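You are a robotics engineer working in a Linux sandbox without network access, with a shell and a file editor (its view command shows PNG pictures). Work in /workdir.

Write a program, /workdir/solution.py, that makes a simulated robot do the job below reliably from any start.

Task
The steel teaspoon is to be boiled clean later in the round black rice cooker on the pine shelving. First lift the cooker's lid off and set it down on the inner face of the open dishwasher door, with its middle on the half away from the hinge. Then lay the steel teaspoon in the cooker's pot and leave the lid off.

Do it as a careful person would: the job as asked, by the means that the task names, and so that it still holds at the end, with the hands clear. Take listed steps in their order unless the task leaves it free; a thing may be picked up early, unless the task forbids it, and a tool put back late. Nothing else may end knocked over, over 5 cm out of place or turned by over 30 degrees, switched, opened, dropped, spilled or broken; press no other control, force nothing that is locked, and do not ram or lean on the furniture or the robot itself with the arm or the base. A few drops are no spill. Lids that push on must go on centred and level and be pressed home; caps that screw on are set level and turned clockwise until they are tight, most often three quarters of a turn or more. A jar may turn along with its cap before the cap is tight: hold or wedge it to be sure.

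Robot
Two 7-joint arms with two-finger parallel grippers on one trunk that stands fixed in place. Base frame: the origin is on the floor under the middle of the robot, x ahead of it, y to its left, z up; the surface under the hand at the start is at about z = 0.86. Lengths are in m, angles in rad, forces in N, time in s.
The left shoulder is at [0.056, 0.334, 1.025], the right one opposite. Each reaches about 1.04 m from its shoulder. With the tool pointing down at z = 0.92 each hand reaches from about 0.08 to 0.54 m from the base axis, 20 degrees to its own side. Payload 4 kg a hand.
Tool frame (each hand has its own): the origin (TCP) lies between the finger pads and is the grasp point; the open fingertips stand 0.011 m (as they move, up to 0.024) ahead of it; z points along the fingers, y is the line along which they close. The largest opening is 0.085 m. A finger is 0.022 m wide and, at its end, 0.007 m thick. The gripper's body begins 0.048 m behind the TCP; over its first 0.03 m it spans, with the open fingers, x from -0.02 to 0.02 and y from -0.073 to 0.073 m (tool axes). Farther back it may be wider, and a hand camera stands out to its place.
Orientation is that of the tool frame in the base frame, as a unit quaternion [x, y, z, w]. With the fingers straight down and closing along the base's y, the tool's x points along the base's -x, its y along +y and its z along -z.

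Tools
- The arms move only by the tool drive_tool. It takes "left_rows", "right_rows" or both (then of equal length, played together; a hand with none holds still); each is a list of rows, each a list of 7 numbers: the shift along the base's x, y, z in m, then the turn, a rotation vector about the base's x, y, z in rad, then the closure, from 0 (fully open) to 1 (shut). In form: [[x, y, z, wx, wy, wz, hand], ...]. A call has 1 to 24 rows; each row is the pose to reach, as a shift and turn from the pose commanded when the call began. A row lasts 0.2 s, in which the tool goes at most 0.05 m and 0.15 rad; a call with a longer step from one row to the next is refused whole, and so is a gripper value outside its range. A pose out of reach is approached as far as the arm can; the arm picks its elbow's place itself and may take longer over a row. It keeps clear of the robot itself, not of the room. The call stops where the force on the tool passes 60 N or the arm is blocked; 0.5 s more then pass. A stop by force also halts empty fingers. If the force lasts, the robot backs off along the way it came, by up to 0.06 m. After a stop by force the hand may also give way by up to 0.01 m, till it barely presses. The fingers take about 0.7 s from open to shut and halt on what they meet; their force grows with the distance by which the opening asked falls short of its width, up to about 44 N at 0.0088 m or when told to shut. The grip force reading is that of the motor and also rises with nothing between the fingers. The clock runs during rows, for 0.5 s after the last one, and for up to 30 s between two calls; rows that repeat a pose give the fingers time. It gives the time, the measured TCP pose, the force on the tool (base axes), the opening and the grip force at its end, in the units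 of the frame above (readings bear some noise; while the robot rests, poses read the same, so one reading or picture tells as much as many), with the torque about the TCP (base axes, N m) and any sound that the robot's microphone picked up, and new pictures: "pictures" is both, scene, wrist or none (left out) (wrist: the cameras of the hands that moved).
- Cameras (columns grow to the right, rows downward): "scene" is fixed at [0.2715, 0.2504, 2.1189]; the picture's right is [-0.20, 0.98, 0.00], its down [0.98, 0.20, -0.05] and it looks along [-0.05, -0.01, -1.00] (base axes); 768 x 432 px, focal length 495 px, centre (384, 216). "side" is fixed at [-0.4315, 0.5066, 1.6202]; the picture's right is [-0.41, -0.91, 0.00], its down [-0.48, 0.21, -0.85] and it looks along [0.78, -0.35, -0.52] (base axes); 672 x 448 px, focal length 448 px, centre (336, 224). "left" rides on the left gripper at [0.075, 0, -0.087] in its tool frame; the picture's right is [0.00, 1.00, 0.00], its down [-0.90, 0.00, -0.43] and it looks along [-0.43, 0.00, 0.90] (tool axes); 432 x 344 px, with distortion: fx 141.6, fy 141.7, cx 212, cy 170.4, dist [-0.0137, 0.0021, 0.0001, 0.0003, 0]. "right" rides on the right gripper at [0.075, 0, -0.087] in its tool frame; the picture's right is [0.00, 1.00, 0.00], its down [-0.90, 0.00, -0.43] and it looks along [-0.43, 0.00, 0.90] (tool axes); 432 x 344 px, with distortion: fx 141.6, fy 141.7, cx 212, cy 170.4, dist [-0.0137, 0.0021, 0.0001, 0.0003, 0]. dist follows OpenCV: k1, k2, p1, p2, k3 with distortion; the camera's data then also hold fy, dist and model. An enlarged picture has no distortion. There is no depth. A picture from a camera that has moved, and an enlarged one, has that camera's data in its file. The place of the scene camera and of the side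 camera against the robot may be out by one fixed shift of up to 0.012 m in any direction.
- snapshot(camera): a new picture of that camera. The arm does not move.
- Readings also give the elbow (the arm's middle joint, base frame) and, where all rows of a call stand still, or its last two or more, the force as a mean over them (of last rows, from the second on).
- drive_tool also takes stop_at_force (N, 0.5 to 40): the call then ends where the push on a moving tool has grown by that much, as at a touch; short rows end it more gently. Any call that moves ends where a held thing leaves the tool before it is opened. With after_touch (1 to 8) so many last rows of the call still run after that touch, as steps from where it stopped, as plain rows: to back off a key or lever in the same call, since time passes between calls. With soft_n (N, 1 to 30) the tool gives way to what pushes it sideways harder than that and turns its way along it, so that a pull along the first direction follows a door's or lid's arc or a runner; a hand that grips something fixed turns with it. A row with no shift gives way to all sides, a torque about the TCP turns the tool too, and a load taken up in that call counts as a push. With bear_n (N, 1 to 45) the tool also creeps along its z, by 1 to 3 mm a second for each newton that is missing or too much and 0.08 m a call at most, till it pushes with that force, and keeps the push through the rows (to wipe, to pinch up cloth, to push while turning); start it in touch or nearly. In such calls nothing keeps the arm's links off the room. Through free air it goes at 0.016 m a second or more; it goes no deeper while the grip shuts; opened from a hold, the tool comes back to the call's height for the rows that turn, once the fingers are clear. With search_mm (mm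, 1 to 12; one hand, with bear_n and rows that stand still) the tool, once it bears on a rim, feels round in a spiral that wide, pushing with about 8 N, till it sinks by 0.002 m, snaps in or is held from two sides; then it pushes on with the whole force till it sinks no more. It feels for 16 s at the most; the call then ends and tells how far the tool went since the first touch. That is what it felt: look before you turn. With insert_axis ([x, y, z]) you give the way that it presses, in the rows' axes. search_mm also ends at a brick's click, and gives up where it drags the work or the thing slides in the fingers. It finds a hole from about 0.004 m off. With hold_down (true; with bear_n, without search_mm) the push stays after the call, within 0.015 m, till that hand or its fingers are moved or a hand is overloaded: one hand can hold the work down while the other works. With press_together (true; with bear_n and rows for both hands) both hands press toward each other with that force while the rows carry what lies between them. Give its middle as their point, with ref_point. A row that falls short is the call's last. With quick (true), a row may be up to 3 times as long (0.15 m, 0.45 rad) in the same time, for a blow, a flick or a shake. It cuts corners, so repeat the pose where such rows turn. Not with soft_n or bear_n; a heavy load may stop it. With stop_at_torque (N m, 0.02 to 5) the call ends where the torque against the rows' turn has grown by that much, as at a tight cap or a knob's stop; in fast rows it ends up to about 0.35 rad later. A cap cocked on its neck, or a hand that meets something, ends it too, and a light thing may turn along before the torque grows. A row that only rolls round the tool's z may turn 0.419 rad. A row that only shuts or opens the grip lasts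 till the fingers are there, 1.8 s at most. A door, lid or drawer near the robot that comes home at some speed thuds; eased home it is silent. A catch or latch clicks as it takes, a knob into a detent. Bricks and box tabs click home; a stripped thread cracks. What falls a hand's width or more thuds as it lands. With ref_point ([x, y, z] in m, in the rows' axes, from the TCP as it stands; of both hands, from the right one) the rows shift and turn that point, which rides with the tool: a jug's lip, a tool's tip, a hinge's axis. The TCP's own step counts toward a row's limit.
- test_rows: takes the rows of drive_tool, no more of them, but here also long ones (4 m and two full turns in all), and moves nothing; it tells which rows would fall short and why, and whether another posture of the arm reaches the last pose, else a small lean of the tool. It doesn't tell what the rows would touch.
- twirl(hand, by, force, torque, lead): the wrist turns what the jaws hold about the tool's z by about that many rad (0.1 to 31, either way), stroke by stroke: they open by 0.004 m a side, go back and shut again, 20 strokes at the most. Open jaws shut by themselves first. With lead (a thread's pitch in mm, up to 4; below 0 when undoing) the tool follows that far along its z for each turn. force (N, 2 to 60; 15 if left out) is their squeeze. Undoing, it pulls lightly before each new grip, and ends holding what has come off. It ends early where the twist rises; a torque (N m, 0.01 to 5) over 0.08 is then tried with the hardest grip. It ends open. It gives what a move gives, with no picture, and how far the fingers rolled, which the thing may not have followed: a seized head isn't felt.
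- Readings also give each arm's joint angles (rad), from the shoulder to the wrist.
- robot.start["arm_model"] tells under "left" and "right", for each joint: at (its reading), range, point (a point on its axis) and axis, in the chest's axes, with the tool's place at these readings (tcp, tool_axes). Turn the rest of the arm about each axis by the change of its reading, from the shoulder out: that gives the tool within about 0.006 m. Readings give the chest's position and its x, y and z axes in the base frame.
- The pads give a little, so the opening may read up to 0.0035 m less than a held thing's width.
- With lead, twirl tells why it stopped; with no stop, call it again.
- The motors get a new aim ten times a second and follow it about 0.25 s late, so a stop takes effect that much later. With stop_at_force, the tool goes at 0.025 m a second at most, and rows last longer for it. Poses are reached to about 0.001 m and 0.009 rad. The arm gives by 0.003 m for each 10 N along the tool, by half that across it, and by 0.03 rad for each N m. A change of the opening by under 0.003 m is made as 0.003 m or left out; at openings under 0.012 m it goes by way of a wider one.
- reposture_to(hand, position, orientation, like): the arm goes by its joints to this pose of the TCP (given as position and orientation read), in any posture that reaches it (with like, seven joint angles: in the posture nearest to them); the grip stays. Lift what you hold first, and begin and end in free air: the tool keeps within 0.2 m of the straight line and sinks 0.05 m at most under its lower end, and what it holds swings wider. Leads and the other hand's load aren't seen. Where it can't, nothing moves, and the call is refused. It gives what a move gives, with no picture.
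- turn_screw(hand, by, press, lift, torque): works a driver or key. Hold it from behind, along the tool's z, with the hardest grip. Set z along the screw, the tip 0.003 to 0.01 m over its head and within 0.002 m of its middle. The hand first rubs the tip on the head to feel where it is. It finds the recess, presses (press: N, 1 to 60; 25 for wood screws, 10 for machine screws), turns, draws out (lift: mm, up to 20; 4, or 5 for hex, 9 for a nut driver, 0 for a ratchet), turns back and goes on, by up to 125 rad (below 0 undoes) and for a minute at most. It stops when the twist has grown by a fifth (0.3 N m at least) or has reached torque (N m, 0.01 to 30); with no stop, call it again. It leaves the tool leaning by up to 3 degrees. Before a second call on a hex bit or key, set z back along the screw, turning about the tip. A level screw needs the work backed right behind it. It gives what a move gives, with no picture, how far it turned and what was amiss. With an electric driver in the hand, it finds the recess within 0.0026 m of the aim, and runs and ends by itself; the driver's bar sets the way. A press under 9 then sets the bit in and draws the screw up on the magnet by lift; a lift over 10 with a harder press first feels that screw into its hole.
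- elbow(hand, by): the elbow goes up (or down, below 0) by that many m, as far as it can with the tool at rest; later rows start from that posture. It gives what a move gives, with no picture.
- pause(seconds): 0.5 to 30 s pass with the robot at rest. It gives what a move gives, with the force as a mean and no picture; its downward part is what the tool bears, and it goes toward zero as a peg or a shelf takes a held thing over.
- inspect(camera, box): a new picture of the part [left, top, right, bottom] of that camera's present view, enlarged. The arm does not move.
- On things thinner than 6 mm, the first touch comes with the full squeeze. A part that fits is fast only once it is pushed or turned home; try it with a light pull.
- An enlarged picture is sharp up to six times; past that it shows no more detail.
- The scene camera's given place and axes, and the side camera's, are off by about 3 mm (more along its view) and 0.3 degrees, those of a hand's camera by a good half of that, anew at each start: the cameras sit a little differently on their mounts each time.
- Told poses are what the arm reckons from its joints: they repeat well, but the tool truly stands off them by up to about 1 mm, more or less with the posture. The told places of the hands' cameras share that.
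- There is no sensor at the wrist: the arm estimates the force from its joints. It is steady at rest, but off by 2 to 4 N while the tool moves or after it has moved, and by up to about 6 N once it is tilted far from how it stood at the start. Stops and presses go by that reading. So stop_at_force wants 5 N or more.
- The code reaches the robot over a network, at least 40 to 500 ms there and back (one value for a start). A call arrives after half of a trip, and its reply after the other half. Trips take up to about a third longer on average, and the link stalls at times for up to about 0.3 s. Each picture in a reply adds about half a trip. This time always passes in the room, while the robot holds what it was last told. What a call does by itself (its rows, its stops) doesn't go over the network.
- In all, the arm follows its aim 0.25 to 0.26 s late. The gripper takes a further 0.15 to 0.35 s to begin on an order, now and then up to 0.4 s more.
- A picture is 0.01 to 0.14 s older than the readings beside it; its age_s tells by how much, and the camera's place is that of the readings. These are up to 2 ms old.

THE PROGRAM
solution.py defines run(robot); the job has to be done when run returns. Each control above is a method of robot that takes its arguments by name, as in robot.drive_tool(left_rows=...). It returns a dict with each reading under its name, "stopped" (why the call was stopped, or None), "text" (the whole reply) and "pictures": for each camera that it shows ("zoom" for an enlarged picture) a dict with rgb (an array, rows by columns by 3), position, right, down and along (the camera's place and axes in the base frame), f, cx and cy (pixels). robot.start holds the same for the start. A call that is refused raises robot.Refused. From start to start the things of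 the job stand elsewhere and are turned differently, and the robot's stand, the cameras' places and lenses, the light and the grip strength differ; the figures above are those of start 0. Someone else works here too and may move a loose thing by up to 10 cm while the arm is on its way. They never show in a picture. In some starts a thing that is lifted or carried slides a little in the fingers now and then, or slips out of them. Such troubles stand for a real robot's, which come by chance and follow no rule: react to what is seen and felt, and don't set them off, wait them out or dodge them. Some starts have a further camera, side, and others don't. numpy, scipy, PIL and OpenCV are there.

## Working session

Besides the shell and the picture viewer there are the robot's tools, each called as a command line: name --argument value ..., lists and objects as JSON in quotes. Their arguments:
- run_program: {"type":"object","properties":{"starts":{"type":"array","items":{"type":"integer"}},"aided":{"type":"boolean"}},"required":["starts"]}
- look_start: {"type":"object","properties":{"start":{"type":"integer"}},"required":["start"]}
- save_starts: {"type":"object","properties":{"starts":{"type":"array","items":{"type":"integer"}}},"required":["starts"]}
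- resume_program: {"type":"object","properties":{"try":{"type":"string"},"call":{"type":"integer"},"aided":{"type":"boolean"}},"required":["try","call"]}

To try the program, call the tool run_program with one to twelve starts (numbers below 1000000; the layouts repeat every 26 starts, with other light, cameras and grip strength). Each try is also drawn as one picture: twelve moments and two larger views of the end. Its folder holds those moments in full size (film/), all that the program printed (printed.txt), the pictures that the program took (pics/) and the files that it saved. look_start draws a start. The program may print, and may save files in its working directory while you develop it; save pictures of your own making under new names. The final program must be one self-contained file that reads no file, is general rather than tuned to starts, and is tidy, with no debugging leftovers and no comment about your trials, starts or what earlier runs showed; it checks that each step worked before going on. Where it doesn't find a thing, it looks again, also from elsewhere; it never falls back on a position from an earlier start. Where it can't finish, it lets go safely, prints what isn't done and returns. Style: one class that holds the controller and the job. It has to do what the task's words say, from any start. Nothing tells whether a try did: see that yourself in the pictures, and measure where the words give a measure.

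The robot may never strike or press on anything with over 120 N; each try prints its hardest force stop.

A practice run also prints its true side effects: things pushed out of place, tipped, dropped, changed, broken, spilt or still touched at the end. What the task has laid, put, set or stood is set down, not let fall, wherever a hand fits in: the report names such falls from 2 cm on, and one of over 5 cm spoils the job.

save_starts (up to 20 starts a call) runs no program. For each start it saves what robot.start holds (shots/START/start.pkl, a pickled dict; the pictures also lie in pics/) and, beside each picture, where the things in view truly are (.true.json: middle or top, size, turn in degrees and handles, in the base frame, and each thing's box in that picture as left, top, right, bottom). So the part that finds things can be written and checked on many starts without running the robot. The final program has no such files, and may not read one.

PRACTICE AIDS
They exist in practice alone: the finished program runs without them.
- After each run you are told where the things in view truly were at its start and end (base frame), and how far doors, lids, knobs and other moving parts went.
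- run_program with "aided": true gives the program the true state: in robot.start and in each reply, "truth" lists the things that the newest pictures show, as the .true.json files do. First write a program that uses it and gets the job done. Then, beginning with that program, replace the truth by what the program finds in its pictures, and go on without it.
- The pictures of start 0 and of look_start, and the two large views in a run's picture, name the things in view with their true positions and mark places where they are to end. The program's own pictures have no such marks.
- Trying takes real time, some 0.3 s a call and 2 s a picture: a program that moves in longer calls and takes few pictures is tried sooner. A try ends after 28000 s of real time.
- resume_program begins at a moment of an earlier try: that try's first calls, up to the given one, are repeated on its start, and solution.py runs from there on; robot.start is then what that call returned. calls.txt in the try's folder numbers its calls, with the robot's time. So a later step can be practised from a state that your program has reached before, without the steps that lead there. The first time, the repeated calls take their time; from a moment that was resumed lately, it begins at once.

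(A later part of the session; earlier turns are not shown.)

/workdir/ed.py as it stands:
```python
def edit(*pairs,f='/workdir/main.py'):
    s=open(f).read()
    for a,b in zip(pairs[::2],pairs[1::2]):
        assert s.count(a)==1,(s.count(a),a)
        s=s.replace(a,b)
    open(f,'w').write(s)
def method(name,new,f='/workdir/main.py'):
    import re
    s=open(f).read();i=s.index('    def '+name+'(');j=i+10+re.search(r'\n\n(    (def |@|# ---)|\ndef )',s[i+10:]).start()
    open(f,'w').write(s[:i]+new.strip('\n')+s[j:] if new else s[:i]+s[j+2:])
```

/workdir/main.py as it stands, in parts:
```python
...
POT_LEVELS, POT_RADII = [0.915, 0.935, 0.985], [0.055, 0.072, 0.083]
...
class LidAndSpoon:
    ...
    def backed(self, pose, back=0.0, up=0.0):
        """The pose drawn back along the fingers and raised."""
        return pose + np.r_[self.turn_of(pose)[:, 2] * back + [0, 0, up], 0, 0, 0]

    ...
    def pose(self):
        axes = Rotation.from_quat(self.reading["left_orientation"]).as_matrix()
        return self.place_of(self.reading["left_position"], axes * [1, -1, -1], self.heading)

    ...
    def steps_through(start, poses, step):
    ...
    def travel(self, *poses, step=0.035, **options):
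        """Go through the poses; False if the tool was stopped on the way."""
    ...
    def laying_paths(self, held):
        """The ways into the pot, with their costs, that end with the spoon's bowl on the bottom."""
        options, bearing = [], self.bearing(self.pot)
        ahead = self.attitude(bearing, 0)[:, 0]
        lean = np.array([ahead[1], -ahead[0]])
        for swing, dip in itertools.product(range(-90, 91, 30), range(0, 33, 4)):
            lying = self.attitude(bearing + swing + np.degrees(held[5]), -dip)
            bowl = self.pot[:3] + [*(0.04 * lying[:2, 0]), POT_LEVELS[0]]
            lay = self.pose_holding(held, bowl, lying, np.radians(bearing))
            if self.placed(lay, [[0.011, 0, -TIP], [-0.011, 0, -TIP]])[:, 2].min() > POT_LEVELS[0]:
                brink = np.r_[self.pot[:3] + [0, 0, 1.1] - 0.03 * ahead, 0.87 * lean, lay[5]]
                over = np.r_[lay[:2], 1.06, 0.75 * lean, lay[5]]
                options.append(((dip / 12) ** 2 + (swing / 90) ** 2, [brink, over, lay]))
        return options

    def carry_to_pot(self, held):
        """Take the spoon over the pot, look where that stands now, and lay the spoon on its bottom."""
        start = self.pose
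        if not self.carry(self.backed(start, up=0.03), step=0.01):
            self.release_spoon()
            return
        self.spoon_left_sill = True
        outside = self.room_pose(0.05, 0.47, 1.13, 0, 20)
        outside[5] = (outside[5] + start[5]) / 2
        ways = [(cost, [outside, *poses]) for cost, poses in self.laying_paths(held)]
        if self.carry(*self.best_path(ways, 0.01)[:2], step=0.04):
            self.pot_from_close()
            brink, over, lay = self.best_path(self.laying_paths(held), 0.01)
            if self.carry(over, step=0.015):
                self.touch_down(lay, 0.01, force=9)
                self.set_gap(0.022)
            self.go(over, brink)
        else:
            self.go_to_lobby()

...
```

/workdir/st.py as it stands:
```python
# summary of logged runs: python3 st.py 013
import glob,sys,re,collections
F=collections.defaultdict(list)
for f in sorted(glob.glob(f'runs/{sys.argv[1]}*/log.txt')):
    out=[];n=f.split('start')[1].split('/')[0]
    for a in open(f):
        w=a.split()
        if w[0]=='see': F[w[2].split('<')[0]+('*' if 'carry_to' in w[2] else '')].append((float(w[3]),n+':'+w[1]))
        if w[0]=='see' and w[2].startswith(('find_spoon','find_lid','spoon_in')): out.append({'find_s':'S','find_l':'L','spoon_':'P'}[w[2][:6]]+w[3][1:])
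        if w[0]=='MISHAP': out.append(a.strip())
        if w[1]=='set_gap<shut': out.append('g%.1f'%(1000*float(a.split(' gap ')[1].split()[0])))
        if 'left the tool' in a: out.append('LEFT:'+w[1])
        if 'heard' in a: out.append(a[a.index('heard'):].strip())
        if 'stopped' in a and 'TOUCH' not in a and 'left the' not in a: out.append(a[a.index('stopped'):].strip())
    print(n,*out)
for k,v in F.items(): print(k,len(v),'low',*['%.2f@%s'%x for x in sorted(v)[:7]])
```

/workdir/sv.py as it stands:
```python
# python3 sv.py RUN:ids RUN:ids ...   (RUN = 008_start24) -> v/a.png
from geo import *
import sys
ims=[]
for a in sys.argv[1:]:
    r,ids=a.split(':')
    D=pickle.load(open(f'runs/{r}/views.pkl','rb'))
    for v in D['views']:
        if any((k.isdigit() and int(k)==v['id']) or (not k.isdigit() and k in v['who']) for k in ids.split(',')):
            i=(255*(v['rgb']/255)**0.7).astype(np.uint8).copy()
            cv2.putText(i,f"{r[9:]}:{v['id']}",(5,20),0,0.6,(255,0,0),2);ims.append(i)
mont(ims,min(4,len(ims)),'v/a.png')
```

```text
truly, at the end (base frame, m): rice cooker lid middle [0.229, -0.044, 1.041], turned -144.0 degrees; open dishwasher door top [0.205, -0.049, 1.008], turned 0.0 degrees; teaspoon middle [0.598, 0.38, 0.922], turned -176.0 degrees; cooker top [0.596, 0.381, 0.915], turned -78.0 degrees; towel roll middle [0.566, -0.27, 1.051]; rice cooker heat dial middle [0.488, 0.358, 0.912], turned to 210.0 degrees (shut 210.0, open 0.0); vinegar mister button middle [0.653, -0.38, 0.981], slid to -0.0 (shut 0.0, open 0.004); vinegar mister cap middle [0.653, -0.38, 0.978], turned -70.0 degrees; wooden scrubbing brush middle [0.49, -0.52, 0.907], turned 0.0 degrees; dishwasher door middle [0.281, -0.049, 0.987], turned to 89.0 degrees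 (shut 0.0, open 89.0); sump cover middle [0.535, -0.077, 0.987], turned 0.0 degrees; rice cooker middle [0.596, 0.381, 0.922], turned -78.0 degrees; water mister button middle [0.684, -0.429, 0.981], slid to -0.0 (shut 0.0, open 0.004); water mister cap middle [0.684, -0.429, 0.978], turned -70.0 degrees; sugar jar middle [0.517, 0.312, 1.511], turned -90.0 degrees; vinegar mister middle [0.653, -0.38, 0.915], turned -70.0 degrees
truly, parts that move: dishwasher door turns from 0 (shut) to 89 (open) degrees: 89 at the start, 89 to 89 on the way, 89 at the end; tub light button slides from 0 (shut) to 2 (open) mm: -0 at the start, -0 to -0 on the way, -0 at the end; sugar jar clip turns from 0 (shut) to 80 (open) degrees: -0 at the start, -0 to -0 on the way, -0 at the end; rice cooker heat dial turns from 210 (shut) to 0 (open) degrees: 210 at the start, 210 to 210 on the way, 210 at the end; turmeric jar lid turns from 0 (shut) to 150 (open) degrees: -0 at the start, -0 to -0 on the way, -0 at the end; turmeric jar clip turns from 0 (shut) to 80 (open) degrees: -0 at the start, -0 to -0 on the way, -0 at the end; herbs jar lid turns from 0 (shut) to 150 (open) degrees: -0 at the start, -0 to -0 on the way, -0 at the end; water tank slides from 0 (shut) to 200 (open) mm: 0 at the start, 0 to 0 on the way, 0 at the end
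Done: the lid is on the dishwasher door and the teaspoon is in the pot.

start 63: the program ran to its end; ended at 138 s after 72 calls; force stops 1, the hardest at 60 N; side effects: none; picture: runs/013_start63/film.png
truly, at the start (base frame, m): rice cooker lid middle [0.653, 0.389, 1.01], turned -7.0 degrees; open dishwasher door top [0.205, -0.049, 1.008], turned 0.0 degrees; teaspoon middle [0.25, 0.694, 1.085], turned 118.0 degrees; towel roll middle [0.566, -0.27, 1.051]; vinegar mister button middle [0.653, -0.38, 0.981], slid to -0.0 (shut 0.0, open 0.004); vinegar mister cap middle [0.653, -0.38, 0.978], turned -70.0 degrees; wooden scrubbing brush middle [0.49, -0.52, 0.907], turned 0.0 degrees; dishwasher door middle [0.281, -0.05, 0.987], turned to 89.0 degrees (shut 0.0, open 89.0); sump cover middle [0.535, -0.077, 0.987], turned 0.0 degrees; sugar jar middle [0.517, 0.312, 1.511], turned -90.0 degrees; rice jar middle [0.506, 0.442, 1.509], turned -90.0 degrees; water mister button middle [0.684, -0.429, 0.981], slid to -0.0 (shut 0.0, open 0.004); potted plant middle [0.024, 0.609, 1.185], turned 0.0 degrees; water mister cap middle [0.684, -0.429, 0.978], turned -70.0 degrees; vinegar mister middle [0.653, -0.38, 0.915], turned -70.0 degrees; lid middle [0.48, -0.172, 0.812], turned 0.0 degrees
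truly, at the end (base frame, m): rice cooker lid middle [0.23, -0.042, 1.041], turned -80.0 degrees; open dishwasher door top [0.205, -0.049, 1.008], turned 0.0 degrees; teaspoon middle [0.655, 0.393, 0.922], turned -172.0 degrees; cooker top [0.653, 0.389, 0.915], turned -7.0 degrees; towel roll middle [0.566, -0.27, 1.051]; vinegar mister button middle [0.653, -0.38, 0.981], slid to -0.0 (shut 0.0, open 0.004); vinegar mister cap middle [0.653, -0.38, 0.978], turned -70.0 degrees; wooden scrubbing brush middle [0.49, -0.52, 0.907], turned 0.0 degrees; dishwasher door middle [0.281, -0.049, 0.987], turned to 89.0 degrees (shut 0.0, open 89.0); sump cover middle [0.535, -0.077, 0.987], turned 0.0 degrees; water mister button middle [0.684, -0.429, 0.981], slid to -0.0 (shut 0.0, open 0.004); water mister cap middle [0.684, -0.429, 0.978], turned -70.0 degrees; sugar jar middle [0.517, 0.312, 1.511], turned -90.0 degrees; vinegar mister middle [0.653, -0.38, 0.915], turned -70.0 degrees; lid middle [0.48, -0.172, 0.812], turned 0.0 degrees; rice cooker heat dial middle [0.639, 0.28, 0.912], turned to 210.0 degrees (shut 210.0, open 0.0)
truly, parts that move: vinegar mister button slides from 0 (shut) to 4 (open) mm: -0 at the start, -0 to -0 on the way, -0 at the end; dishwasher door turns from 0 (shut) to 89 (open) degrees: 89 at the start, 89 to 89 on the way, 89 at the end; water mister button slides from 0 (shut) to 4 (open) mm: -0 at the start, -0 to -0 on the way, -0 at the end; tub light button slides from 0 (shut) to 2 (open) mm: -0 at the start, -0 to -0 on the way, -0 at the end; rice cooker heat dial turns from 210 (shut) to 0 (open) degrees: 210 at the start, 210 to 210 on the way, 210 at the end; turmeric jar lid turns from 0 (shut) to 150 (open) degrees: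 -0 at the start, -0 to -0 on the way, -0 at the end; water tank slides from 0 (shut) to 200 (open) mm: 0 at the start, 0 to 0 on the way, 0 at the end; herbs jar lid turns from 0 (shut) to 150 (open) degrees: -0 at the start, -0 to -0 on the way, -0 at the end
Done: the lid is on the dishwasher door and the teaspoon is in the pot.

start 65: the program ran to its end; ended at 161 s after 89 calls; force stops 0; side effects: none; picture: runs/013_start65/film.png
truly, at the start (base frame, m): rice cooker lid middle [0.617, 0.365, 1.01], turned -35.0 degrees; open dishwasher door top [0.255, 0.001, 1.008], turned 0.0 degrees; teaspoon middle [0.39, 0.748, 1.085], turned 119.0 degrees; towel roll middle [0.616, -0.22, 1.051]; wooden scrubbing brush middle [0.54, -0.47, 0.907], turned 0.0 degrees; sugar jar middle [0.567, 0.362, 1.511], turned -90.0 degrees; vinegar mister cap middle [0.703, -0.33, 0.978], turned -70.0 degrees; dishwasher door middle [0.331, 0.0, 0.987], turned to 89.0 degrees (shut 0.0, open 89.0); rice jar middle [0.556, 0.492, 1.509], turned -90.0 degrees; lentils jar middle [0.583, 0.202, 1.526], turned -88.0 degrees; sugar jar clip middle [0.502, 0.362, 1.585], turned to -0.0 degrees (shut 0.0, open 80.0); sump cover middle [0.585, -0.027, 0.987], turned 0.0 degrees; vinegar mister middle [0.703, -0.33, 0.915], turned -70.0 degrees; lid middle [0.53, -0.122, 0.812], turned 0.0 degrees; potted plant middle [0.074, 0.659, 1.185], turned 0.0 degrees; rice jar clip middle [0.5, 0.492, 1.582], turned to -0.0 degrees (shut 0.0, open 80.0)
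truly, at the end (base frame, m): rice cooker lid middle [0.281, 0.003, 1.041], turned -99.0 degrees; open dishwasher door top [0.255, 0.001, 1.008], turned 0.0 degrees; teaspoon middle [0.621, 0.359, 0.922], turned -176.0 degrees; cooker top [0.617, 0.365, 0.915], turned -35.0 degrees; towel roll middle [0.616, -0.22, 1.051]; rice cooker heat dial middle [0.554, 0.275, 0.912], turned to 210.0 degrees (shut 210.0, open 0.0); wooden scrubbing brush middle [0.54, -0.47, 0.907], turned 0.0 degrees; rice cooker middle [0.617, 0.365, 0.922], turned -35.0 degrees; sugar jar middle [0.567, 0.362, 1.511], turned -90.0 degrees; vinegar mister cap middle [0.703, -0.33, 0.978], turned -70.0 degrees; dishwasher door middle [0.331, 0.001, 0.987], turned to 89.0 degrees (shut 0.0, open 89.0); turmeric jar lid middle [0.551, 0.313, 0.809], turned to -0.0 degrees (shut 0.0, open 150.0); dishwasher filter middle [0.585, 0.091, 0.98], turned 0.0 degrees; turmeric jar clip middle [0.516, 0.293, 0.787], turned to -0.0 degrees (shut 0.0, open 80.0); rice jar middle [0.556, 0.492, 1.509], turned -90.0 degrees; sump cover middle [0.585, -0.027, 0.987], turned 0.0 degrees
truly, parts that move: dishwasher door turns from 0 (shut) to 89 (open) degrees: 89 at the start, 89 to 89 on the way, 89 at the end; sugar jar clip turns from 0 (shut) to 80 (open) degrees: -0 at the start, -0 to -0 on the way, -0 at the end; rice jar clip turns from 0 (shut) to 80 (open) degrees: -0 at the start, -0 to -0 on the way, -0 at the end; tub light button slides from 0 (shut) to 2 (open) mm: -0 at the start, -0 to -0 on the way, -0 at the end; rice cooker heat dial turns from 210 (shut) to 0 (open) degrees: 210 at the start, 210 to 210 on the way, 210 at the end; buckwheat jar clip turns from 0 (shut) to 80 (open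) degrees: -0 at the start, -0 to -0 on the way, -0 at the end; turmeric jar lid turns from 0 (shut) to 150 (open) degrees: -0 at the start, -0 to -0 on the way, -0 at the end; turmeric jar clip turns from 0 (shut) to 80 (open) degrees: -0 at the start, -0 to -0 on the way, -0 at the end
Done: the lid is on the dishwasher door and the teaspoon is in the pot.

start 66: the program ran to its end; ended at 142 s after 69 calls; force stops 0; side effects: none; picture: runs/013_start66/film.png
truly, at the start (base frame, m): rice cooker lid middle [0.623, 0.389, 1.01], turned 77.0 degrees; open dishwasher door top [0.205, -0.049, 1.008], turned 0.0 degrees; teaspoon middle [0.232, 0.61, 1.085], turned -107.0 degrees; towel roll middle [0.566, -0.27, 1.051]; vinegar mister button middle [0.653, -0.38, 0.981], slid to -0.0 (shut 0.0, open 0.004); vinegar mister cap middle [0.653, -0.38, 0.978], turned -70.0 degrees; wooden scrubbing brush middle [0.49, -0.52, 0.907], turned 0.0 degrees; dishwasher door middle [0.281, -0.05, 0.987], turned to 89.0 degrees (shut 0.0, open 89.0); sump cover middle [0.535, -0.077, 0.987], turned 0.0 degrees; water mister cap middle [0.684, -0.429, 0.978], turned -70.0 degrees; vinegar mister middle [0.653, -0.38, 0.915], turned -70.0 degrees; sugar jar middle [0.517, 0.312, 1.511], turned -90.0 degrees; tub light button middle [0.479, -0.034, 1.336], slid to -0.0 (shut 0.0, open 0.002); water tank middle [0.527, -0.049, 0.905], slid to 0.0 (shut 0.0, open 0.2); water mister middle [0.684, -0.429, 0.915], turned -70.0 degrees; potted plant middle [0.024, 0.609, 1.185], turned 0.0 degrees
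truly, at the end (base frame, m): rice cooker lid middle [0.229, -0.047, 1.041], turned 7.0 degrees; open dishwasher door top [0.205, -0.049, 1.008], turned 0.0 degrees; teaspoon middle [0.624, 0.385, 0.922], turned -176.0 degrees; cooker top [0.62, 0.388, 0.915], turned 78.0 degrees; towel roll middle [0.566, -0.27, 1.051]; vinegar mister button middle [0.653, -0.38, 0.981], slid to -0.0 (shut 0.0, open 0.004); vinegar mister cap middle [0.653, -0.38, 0.978], turned -70.0 degrees; wooden scrubbing brush middle [0.49, -0.52, 0.907], turned 0.0 degrees; dishwasher door middle [0.281, -0.049, 0.987], turned to 89.0 degrees (shut 0.0, open 89.0); sump cover middle [0.535, -0.077, 0.987], turned 0.0 degrees; water mister cap middle [0.684, -0.429, 0.978], turned -70.0 degrees; sugar jar middle [0.517, 0.312, 1.511], turned -90.0 degrees; vinegar mister middle [0.653, -0.38, 0.915], turned -70.0 degrees; rice cooker middle [0.62, 0.388, 0.922], turned 78.0 degrees; tub light button middle [0.479, -0.034, 1.336], slid to -0.0 (shut 0.0, open 0.002); turmeric jar lid middle [0.501, 0.263, 0.809], turned to -0.0 degrees (shut 0.0, open 150.0)
truly, parts that move: vinegar mister button slides from 0 (shut) to 4 (open) mm: -0 at the start, -0 to -0 on the way, -0 at the end; dishwasher door turns from 0 (shut) to 89 (open) degrees: 89 at the start, 89 to 89 on the way, 89 at the end; tub light button slides from 0 (shut) to 2 (open) mm: -0 at the start, -0 to -0 on the way, -0 at the end; water tank slides from 0 (shut) to 200 (open) mm: 0 at the start, 0 to 0 on the way, 0 at the end; sugar jar clip turns from 0 (shut) to 80 (open) degrees: -0 at the start, -0 to -0 on the way, -0 at the end; turmeric jar lid turns from 0 (shut) to 150 (open) degrees: -0 at the start, -0 to -0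 on the way, -0 at the end; turmeric jar clip turns from 0 (shut) to 80 (open) degrees: -0 at the start, -0 to -0 on the way, -0 at the end; herbs jar lid turns from 0 (shut) to 150 (open) degrees: -0 at the start, -0 to -0 on the way, -0 at the end
Done: the lid is on the dishwasher door and the teaspoon is in the pot.

start 70: the program ran to its end; ended at 157 s after 78 calls; force stops 0; side effects: none; picture: runs/013_start70/film.png
truly, at the start (base frame, m): rice cooker lid middle [0.606, 0.429, 1.01], turned -12.0 degrees; open dishwasher door top [0.205, -0.049, 1.008], turned 0.0 degrees; teaspoon middle [0.316, 0.712, 1.085], turned 131.0 degrees; towel roll middle [0.566, -0.27, 1.051]; vinegar mister button middle [0.653, -0.38, 0.981], slid to -0.0 (shut 0.0, open 0.004); vinegar mister cap middle [0.653, -0.38, 0.978], turned -70.0 degrees; wooden scrubbing brush middle [0.49, -0.52, 0.907], turned 0.0 degrees; sugar jar middle [0.517, 0.312, 1.511], turned -90.0 degrees; dishwasher door middle [0.281, -0.05, 0.987], turned to 89.0 degrees (shut 0.0, open 89.0); sump cover middle [0.535, -0.077, 0.987], turned 0.0 degrees; rice jar middle [0.506, 0.442, 1.509], turned -90.0 degrees; water mister cap middle [0.684, -0.429, 0.978], turned -70.0 degrees; vinegar mister middle [0.653, -0.38, 0.915], turned -70.0 degrees; potted plant middle [0.024, 0.609, 1.185], turned 0.0 degrees; rice jar clip middle [0.45, 0.442, 1.582], turned to -0.0 degrees (shut 0.0, open 80.0); sugar jar clip middle [0.452, 0.312, 1.585], turned to -0.0 degrees (shut 0.0, open 80.0)
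truly, at the end (base frame, m): rice cooker lid middle [0.231, -0.044, 1.041], turned -87.0 degrees; open dishwasher door top [0.205, -0.049, 1.008], turned 0.0 degrees; teaspoon middle [0.609, 0.43, 0.922], turned -168.0 degrees; cooker top [0.606, 0.429, 0.915], turned -12.0 degrees; towel roll middle [0.566, -0.27, 1.051]; vinegar mister button middle [0.653, -0.38, 0.981], slid to -0.0 (shut 0.0, open 0.004); vinegar mister cap middle [0.653, -0.38, 0.978], turned -70.0 degrees; wooden scrubbing brush middle [0.49, -0.52, 0.907], turned 0.0 degrees; rice cooker heat dial middle [0.584, 0.321, 0.912], turned to 210.0 degrees (shut 210.0, open 0.0); dishwasher door middle [0.281, -0.049, 0.987], turned to 89.0 degrees (shut 0.0, open 89.0); sump cover middle [0.535, -0.077, 0.987], turned 0.0 degrees; water mister cap middle [0.684, -0.429, 0.978], turned -70.0 degrees; sugar jar middle [0.517, 0.312, 1.511], turned -90.0 degrees; rice cooker middle [0.606, 0.429, 0.922], turned -12.0 degrees; vinegar mister middle [0.653, -0.38, 0.915], turned -70.0 degrees; turmeric jar lid middle [0.501, 0.263, 0.809], turned to -0.0 degrees (shut 0.0, open 150.0)
truly, parts that move: vinegar mister button slides from 0 (shut) to 4 (open) mm: -0 at the start, -0 to -0 on the way, -0 at the end; dishwasher door turns from 0 (shut) to 89 (open) degrees: 89 at the start, 89 to 89 on the way, 89 at the end; rice jar clip turns from 0 (shut) to 80 (open) degrees: -0 at the start, -0 to -0 on the way, -0 at the end; sugar jar clip turns from 0 (shut) to 80 (open) degrees: -0 at the start, -0 to -0 on the way, -0 at the end; water tank slides from 0 (shut) to 200 (open) mm: 0 at the start, 0 to 0 on the way, 0 at the end; rice cooker heat dial turns from 210 (shut) to 0 (open) degrees: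 210 at the start, 210 to 210 on the way, 210 at the end; turmeric jar lid turns from 0 (shut) to 150 (open) degrees: -0 at the start, -0 to -0 on the way, -0 at the end; herbs jar lid turns from 0 (shut) to 150 (open) degrees: -0 at the start, -0 to -0 on the way, -0 at the end
Done: the lid is on the dishwasher door and the teaspoon is in the pot.

start 71: the program ran to its end; ended at 140 s after 74 calls; force stops 0; side effects: none; picture: runs/013_start71/film.png
truly, at the start (base frame, m): rice cooker lid middle [0.653, 0.337, 1.01], turned 39.0 degrees; open dishwasher door top [0.255, 0.001, 1.008], turned 0.0 degrees; teaspoon middle [0.341, 0.65, 1.085], turned 42.0 degrees; towel roll middle [0.616, -0.22, 1.051]; wooden scrubbing brush middle [0.54, -0.47, 0.907], turned 0.0 degrees; vinegar mister button middle [0.703, -0.33, 0.981], slid to -0.0 (shut 0.0, open 0.004); vinegar mister cap middle [0.703, -0.33, 0.978], turned -70.0 degrees; sugar jar middle [0.567, 0.362, 1.511], turned -90.0 degrees; dishwasher door middle [0.331, 0.0, 0.987], turned to 89.0 degrees (shut 0.0, open 89.0); potted plant middle [0.074, 0.659, 1.185], turned 0.0 degrees; rice jar middle [0.556, 0.492, 1.509], turned -90.0 degrees; water mister cap middle [0.734, -0.379, 0.978], turned -70.0 degrees; sump cover middle [0.585, -0.027, 0.987], turned 0.0 degrees; vinegar mister middle [0.703, -0.33, 0.915], turned -70.0 degrees; sugar jar clip middle [0.502, 0.362, 1.585], turned to -0.0 degrees (shut 0.0, open 80.0); lentils jar middle [0.583, 0.202, 1.526], turned -88.0 degrees
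truly, at the end (base frame, m): rice cooker lid middle [0.28, 0.009, 1.041], turned -11.0 degrees; open dishwasher door top [0.255, 0.001, 1.008], turned 0.0 degrees; teaspoon middle [0.656, 0.339, 0.922], turned -180.0 degrees; cooker top [0.653, 0.337, 0.915], turned 39.0 degrees; towel roll middle [0.616, -0.22, 1.051]; wooden scrubbing brush middle [0.54, -0.47, 0.907], turned 0.0 degrees; rice cooker middle [0.653, 0.337, 0.922], turned 39.0 degrees; sugar jar middle [0.567, 0.362, 1.511], turned -90.0 degrees; vinegar mister button middle [0.703, -0.33, 0.981], slid to -0.0 (shut 0.0, open 0.004); vinegar mister cap middle [0.703, -0.33, 0.978], turned -70.0 degrees; dishwasher door middle [0.331, 0.001, 0.987], turned to 89.0 degrees (shut 0.0, open 89.0); dishwasher filter middle [0.585, 0.091, 0.98], turned 0.0 degrees; turmeric jar clip middle [0.516, 0.293, 0.787], turned to -0.0 degrees (shut 0.0, open 80.0); rice jar middle [0.556, 0.492, 1.509], turned -90.0 degrees; sump cover middle [0.585, -0.027, 0.987], turned 0.0 degrees; vinegar mister middle [0.703, -0.33, 0.915], turned -70.0 degrees
truly, parts that move: vinegar mister button slides from 0 (shut) to 4 (open) mm: -0 at the start, -0 to -0 on the way, -0 at the end; dishwasher door turns from 0 (shut) to 89 (open) degrees: 89 at the start, 89 to 89 on the way, 89 at the end; sugar jar clip turns from 0 (shut) to 80 (open) degrees: -0 at the start, -0 to -0 on the way, -0 at the end; tub light button slides from 0 (shut) to 2 (open) mm: -0 at the start, -0 to -0 on the way, -0 at the end; rice cooker heat dial turns from 210 (shut) to 0 (open) degrees: 210 at the start, 210 to 210 on the way, 210 at the end; spray arm hub turns from 0 (shut) to 360 (open) degrees: -0 at the start, -0 to -0 on the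 way, 0 at the end; water tank slides from 0 (shut) to 200 (open) mm: 0 at the start, 0 to 0 on the way, 0 at the end; buckwheat jar clip turns from 0 (shut) to 80 (open) degrees: -0 at the start, -0 to -0 on the way, -0 at the end
Done: the lid is on the dishwasher door and the teaspoon is in the pot.

start 73: the program ran to its end; ended at 171 s after 77 calls; force stops 0; side effects: none; picture: runs/013_start73/film.png
truly, at the start (base frame, m): rice cooker lid middle [0.559, 0.422, 1.01], turned -8.0 degrees; open dishwasher door top [0.205, -0.049, 1.008], turned 0.0 degrees; teaspoon middle [0.335, 0.702, 1.085], turned 146.0 degrees; towel roll middle [0.566, -0.27, 1.051]; sugar jar middle [0.517, 0.312, 1.511], turned -90.0 degrees; vinegar mister button middle [0.653, -0.38, 0.981], slid to -0.0 (shut 0.0, open 0.004); vinegar mister cap middle [0.653, -0.38, 0.978], turned -70.0 degrees; wooden scrubbing brush middle [0.49, -0.52, 0.907], turned 0.0 degrees; rice jar middle [0.506, 0.442, 1.509], turned -90.0 degrees; dishwasher door middle [0.281, -0.05, 0.987], turned to 89.0 degrees (shut 0.0, open 89.0); sump cover middle [0.535, -0.077, 0.987], turned 0.0 degrees; water mister button middle [0.684, -0.429, 0.981], slid to -0.0 (shut 0.0, open 0.004); water mister cap middle [0.684, -0.429, 0.978], turned -70.0 degrees; vinegar mister middle [0.653, -0.38, 0.915], turned -70.0 degrees; lentils jar middle [0.533, 0.152, 1.526], turned -88.0 degrees; sugar jar clip middle [0.452, 0.312, 1.585], turned to -0.0 degrees (shut 0.0, open 80.0)
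truly, at the end (base frame, m): rice cooker lid middle [0.23, -0.047, 1.041], turned -82.0 degrees; open dishwasher door top [0.205, -0.049, 1.008], turned 0.0 degrees; teaspoon middle [0.562, 0.424, 0.922], turned -167.0 degrees; cooker top [0.559, 0.422, 0.915], turned -8.0 degrees; towel roll middle [0.566, -0.27, 1.051]; rice cooker heat dial middle [0.544, 0.313, 0.912], turned to 210.0 degrees (shut 210.0, open 0.0); vinegar mister button middle [0.653, -0.38, 0.981], slid to -0.0 (shut 0.0, open 0.004); vinegar mister cap middle [0.653, -0.38, 0.978], turned -70.0 degrees; wooden scrubbing brush middle [0.49, -0.52, 0.907], turned 0.0 degrees; rice cooker middle [0.559, 0.422, 0.922], turned -8.0 degrees; dishwasher door middle [0.281, -0.05, 0.987], turned to 89.0 degrees (shut 0.0, open 89.0); sump cover middle [0.535, -0.077, 0.987], turned 0.0 degrees; water mister button middle [0.684, -0.429, 0.981], slid to -0.0 (shut 0.0, open 0.004); water mister cap middle [0.684, -0.429, 0.978], turned -70.0 degrees; sugar jar middle [0.517, 0.312, 1.511], turned -90.0 degrees; vinegar mister middle [0.653, -0.38, 0.915], turned -70.0 degrees
truly, parts that move: vinegar mister button slides from 0 (shut) to 4 (open) mm: -0 at the start, -0 to -0 on the way, -0 at the end; dishwasher door turns from 0 (shut) to 89 (open) degrees: 89 at the start, 89 to 89 on the way, 89 at the end; water mister button slides from 0 (shut) to 4 (open) mm: -0 at the start, -0 to -0 on the way, -0 at the end; sugar jar clip turns from 0 (shut) to 80 (open) degrees: -0 at the start, -0 to -0 on the way, -0 at the end; tub light button slides from 0 (shut) to 2 (open) mm: -0 at the start, -0 to -0 on the way, -0 at the end; rice cooker heat dial turns from 210 (shut) to 0 (open) degrees: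 210 at the start, 210 to 210 on the way, 210 at the end; turmeric jar lid turns from 0 (shut) to 150 (open) degrees: -0 at the start, -0 to -0 on the way, -0 at the end; herbs jar lid turns from 0 (shut) to 150 (open) degrees: -0 at the start, -0 to -0 on the way, -0 at the end
Done: the lid is on the dishwasher door and the teaspoon is in the pot.

start 74: the program ran to its end; ended at 137 s after 72 calls; force stops 0; side effects: none; picture: runs/013_start74/film.png
truly, at the start (base frame, m): rice cooker lid middle [0.613, 0.414, 1.01], turned -2.0 degrees; open dishwasher door top [0.205, -0.049, 1.008], turned 0.0 degrees; teaspoon middle [0.26, 0.697, 1.085], turned 104.0 degrees; towel roll middle [0.566, -0.27, 1.051]; vinegar mister cap middle [0.653, -0.38, 0.978], turned -70.0 degrees; wooden scrubbing brush middle [0.49, -0.52, 0.907], turned 0.0 degrees; dishwasher door middle [0.281, -0.05, 0.987], turned to 89.0 degrees (shut 0.0, open 89.0); sump cover middle [0.535, -0.077, 0.987], turned 0.0 degrees; sugar jar middle [0.517, 0.312, 1.511], turned -90.0 degrees; rice jar middle [0.506, 0.442, 1.509], turned -90.0 degrees; water mister cap middle [0.684, -0.429, 0.978], turned -70.0 degrees; potted plant middle [0.024, 0.609, 1.185], turned 0.0 degrees; vinegar mister middle [0.653, -0.38, 0.915], turned -70.0 degrees; lid middle [0.48, -0.172, 0.812], turned 0.0 degrees; rice jar clip middle [0.45, 0.442, 1.582], turned to -0.0 degrees (shut 0.0, open 80.0); sugar jar clip middle [0.452, 0.312, 1.585], turned to -0.0 degrees (shut 0.0, open 80.0)
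truly, at the end (base frame, m): rice cooker lid middle [0.231, -0.045, 1.041], turned -80.0 degrees; open dishwasher door top [0.205, -0.049, 1.008], turned 0.0 degrees; teaspoon middle [0.615, 0.415, 0.922], turned -170.0 degrees; cooker top [0.613, 0.414, 0.915], turned -2.0 degrees; towel roll middle [0.566, -0.27, 1.051]; vinegar mister button middle [0.653, -0.38, 0.981], slid to -0.0 (shut 0.0, open 0.004); vinegar mister cap middle [0.653, -0.38, 0.978], turned -70.0 degrees; wooden scrubbing brush middle [0.49, -0.52, 0.907], turned 0.0 degrees; dishwasher door middle [0.281, -0.049, 0.987], turned to 89.0 degrees (shut 0.0, open 89.0); sump cover middle [0.535, -0.077, 0.987], turned 0.0 degrees; rice cooker heat dial middle [0.608, 0.304, 0.912], turned to 210.0 degrees (shut 210.0, open 0.0); water mister button middle [0.684, -0.429, 0.981], slid to -0.0 (shut 0.0, open 0.004); water mister cap middle [0.684, -0.429, 0.978], turned -70.0 degrees; sugar jar middle [0.517, 0.312, 1.511], turned -90.0 degrees; vinegar mister middle [0.653, -0.38, 0.915], turned -70.0 degrees; rice cooker middle [0.613, 0.414, 0.922], turned -2.0 degrees
truly, parts that move: dishwasher door turns from 0 (shut) to 89 (open) degrees: 89 at the start, 89 to 89 on the way, 89 at the end; rice jar clip turns from 0 (shut) to 80 (open) degrees: -0 at the start, -0 to -0 on the way, -0 at the end; sugar jar clip turns from 0 (shut) to 80 (open) degrees: -0 at the start, -0 to -0 on the way, -0 at the end; water tank slides from 0 (shut) to 200 (open) mm: 0 at the start, 0 to 0 on the way, 0 at the end; rice cooker heat dial turns from 210 (shut) to 0 (open) degrees: 210 at the start, 210 to 210 on the way, 210 at the end; herbs jar lid turns from 0 (shut) to 150 (open) degrees: -0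 at the start, -0 to -0 on the way, -0 at the end; chilli jar lid turns from 0 (shut) to 150 (open) degrees: -0 at the start, -0 to -0 on the way, -0 at the end; turmeric jar clip turns from 0 (shut) to 80 (open) degrees: -0 at the start, -0 to -0 on the way, -0 at the end
Done: the lid is on the dishwasher door and the teaspoon is in the pot.

start 75: the program ran to its end; ended at 172 s after 91 calls; force stops 0; side effects: none; picture: runs/013_start75/film.png
truly, at the start (base frame, m): rice cooker lid middle [0.629, 0.413, 1.01], turned 134.0 degrees; open dishwasher door top [0.205, 0.001, 1.008], turned 0.0 degrees; teaspoon middle [0.346, 0.742, 1.085], turned 111.0 degrees; towel roll middle [0.566, -0.22, 1.051]; wooden scrubbing brush middle [0.49, -0.47, 0.907], turned 0.0 degrees; vinegar mister cap middle [0.653, -0.33, 0.978], turned -70.0 degrees; sugar jar middle [0.517, 0.362, 1.511], turned -90.0 degrees; water mister button middle [0.684, -0.379, 0.981], slid to -0.0 (shut 0.0, open 0.004); water mister cap middle [0.684, -0.379, 0.978], turned -70.0 degrees; rice jar middle [0.506, 0.492, 1.509], turned -90.0 degrees; soap mister cap middle [0.7, -0.322, 0.978], turned -70.0 degrees; vinegar mister middle [0.653, -0.33, 0.915], turned -70.0 degrees; lentils jar middle [0.533, 0.202, 1.526], turned -88.0 degrees; sump cover middle [0.535, -0.027, 0.987], turned 0.0 degrees; dishwasher door middle [0.281, 0.0, 0.987], turned to 89.0 degrees (shut 0.0, open 89.0); sugar jar clip middle [0.452, 0.362, 1.585], turned to -0.0 degrees (shut 0.0, open 80.0)
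truly, at the end (base frame, m): rice cooker lid middle [0.229, 0.004, 1.041], turned 72.0 degrees; open dishwasher door top [0.205, 0.001, 1.008], turned 0.0 degrees; teaspoon middle [0.633, 0.415, 0.922], turned -175.0 degrees; cooker top [0.629, 0.413, 0.915], turned 134.0 degrees; towel roll middle [0.566, -0.22, 1.051]; wooden scrubbing brush middle [0.49, -0.47, 0.907], turned 0.0 degrees; vinegar mister cap middle [0.653, -0.33, 0.978], turned -70.0 degrees; water mister button middle [0.684, -0.379, 0.981], slid to -0.0 (shut 0.0, open 0.004); water mister cap middle [0.684, -0.379, 0.978], turned -70.0 degrees; soap mister cap middle [0.7, -0.322, 0.978], turned -70.0 degrees; sugar jar middle [0.517, 0.362, 1.511], turned -90.0 degrees; vinegar mister middle [0.653, -0.33, 0.915], turned -70.0 degrees; rice cooker middle [0.629, 0.413, 0.922], turned 134.0 degrees; sump cover middle [0.535, -0.027, 0.987], turned 0.0 degrees; dishwasher door middle [0.281, 0.001, 0.987], turned to 89.0 degrees (shut 0.0, open 89.0); turmeric jar lid middle [0.501, 0.313, 0.809], turned to -0.0 degrees (shut 0.0, open 150.0)
truly, parts that move: water mister button slides from 0 (shut) to 4 (open) mm: -0 at the start, -0 to -0 on the way, -0 at the end; dishwasher door turns from 0 (shut) to 89 (open) degrees: 89 at the start, 89 to 89 on the way, 89 at the end; sugar jar clip turns from 0 (shut) to 80 (open) degrees: -0 at the start, -0 to -0 on the way, -0 at the end; tub light button slides from 0 (shut) to 2 (open) mm: -0 at the start, -0 to -0 on the way, -0 at the end; turmeric jar lid turns from 0 (shut) to 150 (open) degrees: -0 at the start, -0 to -0 on the way, -0 at the end; herbs jar lid turns from 0 (shut) to 150 (open) degrees: -0 at the start, -0 to -0 on the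 way, -0 at the end; water tank slides from 0 (shut) to 200 (open) mm: 0 at the start, 0 to 0 on the way, 0 at the end; beans jar lid turns from 0 (shut) to 150 (open) degrees: -0 at the start, -0 to -0 on the way, -0 at the end
Done: the lid is on the dishwasher door and the teaspoon is in the pot.
```

```bash
cd /workdir && python3 st.py 013
```

```text
52 L.42 g42.8 L.35 S.29 g6.0 S.23 g8.4 P.39 L.34
53 L.41 g43.7 L.38 S.28 S.28 g5.9 S.18 g5.9 S.35 g8.1 P.3 L.37
54 L.45 g43.6 L.5 S.5 S.27 g6.0 S.49 g8.4 P.24 L.49
56 L.29 g43.7 L.31 S.19 g6.1 S.4 g8.4 P.31 L.31
63 L.37 g42.4 L.38 S.23 g6.0 S.3 g8.4 stopped in row 19 (left hand): the force on the tool passed its limit at 60 N (the readings are from after the stop) stops so far: 1, the hardest at 60 N P.19 L.37
65 L.4 g43.2 L.35 S.3 g5.9 LEFT:carry<shift_to_edge S.26 g5.9 S.35 g8.4 P.14 L.38
66 L.48 g42.8 L.43 S.34 g6.0 S.39 g8.0 P.44 L.43
70 L.52 g43.2 L.36 S.33 S.26 g6.0 S.27 g8.4 P.35 L.39
71 L.49 g43.2 L.4 S.34 g6.0 S.57 g8.4 P.4 L.4
73 L.59 g42.8 L.44 S.28 S.24 g6.0 S.43 g8.4 P.41 L.46
74 L.46 g42.9 L.48 S.44 g5.9 S.57 g8.1 P.45 L.5
75 L.43 g43.6 L.43 S.36 g5.9 S.23 g5.9 S.42 g7.9 P.36 L.49
find_door 25 low 0.25@53:1 0.38@56:1 0.38@74:1 0.40@53:2 0.40@63:1 0.40@70:1 0.41@66:1
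find_lid 36 low 0.29@56:3 0.31@56:15 0.31@56:5 0.34@52:15 0.35@52:5 0.35@65:5 0.36@70:5
knob_from_close 24 low 0.25@53:5 0.25@56:4 0.27@52:4 0.27@63:4 0.31@65:4 0.33@54:4 0.34@71:4
find_pot 12 low 0.24@56:6 0.28@75:6 0.29@65:6 0.35@52:6 0.35@53:7 0.35@70:6 0.36@73:6
find_spoon 31 low 0.18@53:13 0.19@56:7 0.23@52:10 0.23@63:7 0.23@75:10 0.24@73:9 0.26@65:10
spoon_from_close 59 low 0.01@53:9 0.03@73:8 0.04@70:9 0.06@54:8 0.19@75:12 0.20@56:9 0.20@63:12
pot_from_close* 12 low 0.14@75:16 0.15@63:13 0.15@65:16 0.16@56:13 0.16@66:13 0.16@71:13 0.17@53:19
pot_from_close 12 low 0.19@56:14 0.20@53:20 0.20@63:14 0.21@65:17 0.24@75:17 0.26@66:14 0.26@70:17
spoon_in_pot 12 low 0.14@65:17 0.19@63:14 0.24@54:16 0.30@53:20 0.31@56:14 0.35@70:17 0.36@75:17
```

```bash
cd /workdir; grep -B7 -A4 'passed its limit' runs/013_start63/log.txt | sed 's/  */ /g' | cut -c1-190; grep -B2 'TRUE rice cooker \[' runs/013_start66/log.txt | sed 's/  */ /g' | cut -c1-170 | tail -4; grep -h -A1 'touch_down<carry_to_pot.*stopped' runs/01[23]*/log.txt | sed 's/  */ /g; s/q \[[^]]*\]//' | grep -v '^--' | paste - - | awk '{$1=$2=$3=$4=$5="";print}' | sed 's/TRUE teaspoon//; s/stopped in//' | cut -c1-150
```

```text
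 TRUE teaspoon [0.601, 0.385, 1.075] -174.0 45 [1.021, 1.129] HAND [-33 0 0] [-14 1 2]
 see 13 pot_from_close<carry_to_pot 0.15 [0.655 0.392 0. ] [0. 0. 0.]
 plan (array([0.69 , 0.395, 0.944]), array([ 2., -20., 6.]), 'clear', 0.024, 3, 0.0)
58 carry<carry_to_pot 110.2 [0.69 0.395 1.06 ] F [-0.1, -1.3, -1.0] gap 0.0084 q [ 0.2 0.3 0.4 1.7 -0.4 0.4 0.3] 
 TRUE teaspoon [0.667, 0.392, 1.038] -174.0 38 [0.989, 1.086] HAND [-32 0 0] [-14 0 2]
59 touch_down<carry_to_pot 115.6 [0.69 0.395 0.99 ] F [-0.4, -1.9, -2.4] gap 0.0084 q [ 0.1 0.5 0.4 1.6 -0.4 0.6 0.3] 
 TRUE teaspoon [0.662, 0.392, 0.973] -173.0 26 [0.936, 1.011] HAND [-33 0 1] [-13 0 3]
60 touch_down<carry_to_pot 120.0 [0.69 0.396 0.943] F [-2.9, 0.6, 0.0] gap 0.0084 q [ 0.1 0.6 0.4 1.4 -0.4 0.8 0.3] stopped in row 19 (left hand): the force on the tool passed its limit at 6
 TRUE teaspoon [0.66, 0.392, 0.934] -173.0 13 [0.911, 0.957] HAND [-32 1 -3] [-12 0 1]
61 set_gap<carry_to_pot 121.3 [0.691 0.396 0.943] F [-1.3, 1.3, -3.2] gap 0.0216 q [ 0.1 0.6 0.4 1.4 -0.4 0.8 0.3] stops so far: 1, the hardest at 60 N
 TRUE teaspoon [0.655, 0.393, 0.922] -172.0 18 [0.911, 0.934] HAND [-41 -1 7] [-23 -2 13]
62 carry_to_pot<spoon_step 123.4 [0.625 0.389 1.099] F [-0.4, -0.1, -0.8] gap 0.0216 q [ 0.2 0.1 0.4 1.9 -0.3 0.2 0.3] stops so far: 1, the hardest at 60 N
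 see 2 find_door 0.62 [ 0.28 -0.05 0. ] [0. 0. 0.1]
5 go_to_lobby<persist 14.7 [0.349 0.331 1.15 ] F [-2.1, 0.5, -3.4] gap 0.0853 q [-0. -0.5 0. 2. -0. 1. 0. ] 
 TRUE rice cooker [0.62, 0.388, 0.922] 78.0 0 [0.86, 0.985]
     0.941] F [-2.3, 0.7, 0.4] gap 0.0084  row 19 TOUCH  [0.576, 0.315, 0.933] 178.0 13 [0.91, 0.955] HAND [-31 0 -3] [-12 1 0]
     0.942] F [-1.7, -0.8, 0.6] gap 0.0076  row 17 TOUCH  [0.844, 0.423, 0.935] -173.0 15 [0.91, 0.96] HAND [-22 0 -2] [-3 0 2]
     0.941] F [-1.4, -0.4, 1.9] gap 0.0081  row 19 TOUCH  [0.638, 0.381, 0.934] -175.0 14 [0.91, 0.957] HAND [-26 0 -2] [-7 0 1]
     0.941] F [-2.1, 1.0, 1.8] gap 0.0081  row 18 TOUCH  [0.622, 0.453, 0.933] -167.0 13 [0.91, 0.956] HAND [-26 0 -1] [-6 0 2]
     0.947] F [-4.5, 0.1, 3.8] gap 0.008  row 17 TOUCH  [0.574, 0.395, 0.936] -172.0 16 [0.91, 0.963] HAND [-30 0 0] [-10 0 2]
     0.942] F [-1.9, -0.3, 3.3] gap 0.0084  row 19 TOUCH  [0.579, 0.325, 0.934] -180.0 13 [0.911, 0.957] HAND [-33 0 -4] [-14 0 -1]
     0.942] F [2.9, 1.3, -1.9] gap 0.0081  row 19 TOUCH  [0.607, 0.328, 0.933] 180.0 12 [0.912, 0.955] HAND [-29 0 -2] [-10 0 1]
     0.942] F [0.6, 0.8, 1.3] gap 0.0084  row 18 TOUCH  [0.638, 0.396, 0.933] -173.0 13 [0.911, 0.955] HAND [-34 0 -4] [-15 0 -1]
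     0.943] F [-2.9, 0.6, 0.0] gap 0.0084  row 19 (left hand): the force on the tool passed its limit at 60 N (the readings are from after the stop) s
     0.942] F [1.1, -1.0, 1.3] gap 0.0084  row 19 TOUCH  [0.623, 0.361, 0.933] -176.0 12 [0.911, 0.956] HAND [-32 0 -3] [-12 0 0]
     0.941] F [-1.4, 1.3, -0.8] gap 0.008  row 19 TOUCH  [0.625, 0.387, 0.934] -174.0 13 [0.911, 0.957] HAND [-27 -1 -3] [-8 0 1]
     0.941] F [-0.5, 1.1, 0.9] gap 0.0084  row 18 TOUCH  [0.61, 0.428, 0.933] -170.0 12 [0.912, 0.955] HAND [-32 1 -4] [-13 0 -1]
     0.942] F [1.8, -1.1, 1.8] gap 0.0084  row 18 TOUCH  [0.656, 0.339, 0.934] -180.0 13 [0.911, 0.956] HAND [-32 0 -4] [-13 0 -1]
     0.941] F [0.0, -0.3, 1.4] gap 0.0084  row 19 TOUCH  [0.564, 0.422, 0.934] -170.0 13 [0.911, 0.956] HAND [-31 0 -4] [-12 0 -2]
     0.942] F [1.9, 1.4, 2.7] gap 0.0081  row 19 TOUCH  [0.62, 0.416, 0.933] -171.0 13 [0.91, 0.955] HAND [-28 0 -1] [-9 0 3]
     0.942] F [-0.5, -0.6, 0.9] gap 0.0079  row 19 TOUCH  [0.632, 0.414, 0.934] -172.0 13 [0.911, 0.956] HAND [-29 0 -2] [-9 0 1]
```

```bash
cd /workdir && python3 - <<'E'
from ed import *
method('touch_down','''
    def touch_down(self, pose, beyond=0.0):
        """Creep to a pose, and lower by beyond, till something is met; False if that was well short of it."""
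        for _ in range(2):
            way = self.steps_through(self.pose, [self.backed(pose, up=-beyond)], 0.001)
            self.travel(*way[-7 - round(beyond / 0.001):], step=0.003, stop_at_force=6)
            if self.pose[2] < pose[2] + 0.008:
                return True
        return False
''')
edit('self.touch_down(lay, 0.01, force=9)','self.touch_down(lay)','[:, 2].min() > POT_LEVELS[0]:','[:, 2].min() > POT_LEVELS[0] + 0.004:','lying[:2, 0]), POT_LEVELS[0]]','lying[:2, 0]), POT_LEVELS[0] + 0.004]')
E
python3 sv.py 013_start53:1 013_start56:3,6 013_start75:16 013_start65:16,17 013_start54:7,8
```

```text
(no output)
```

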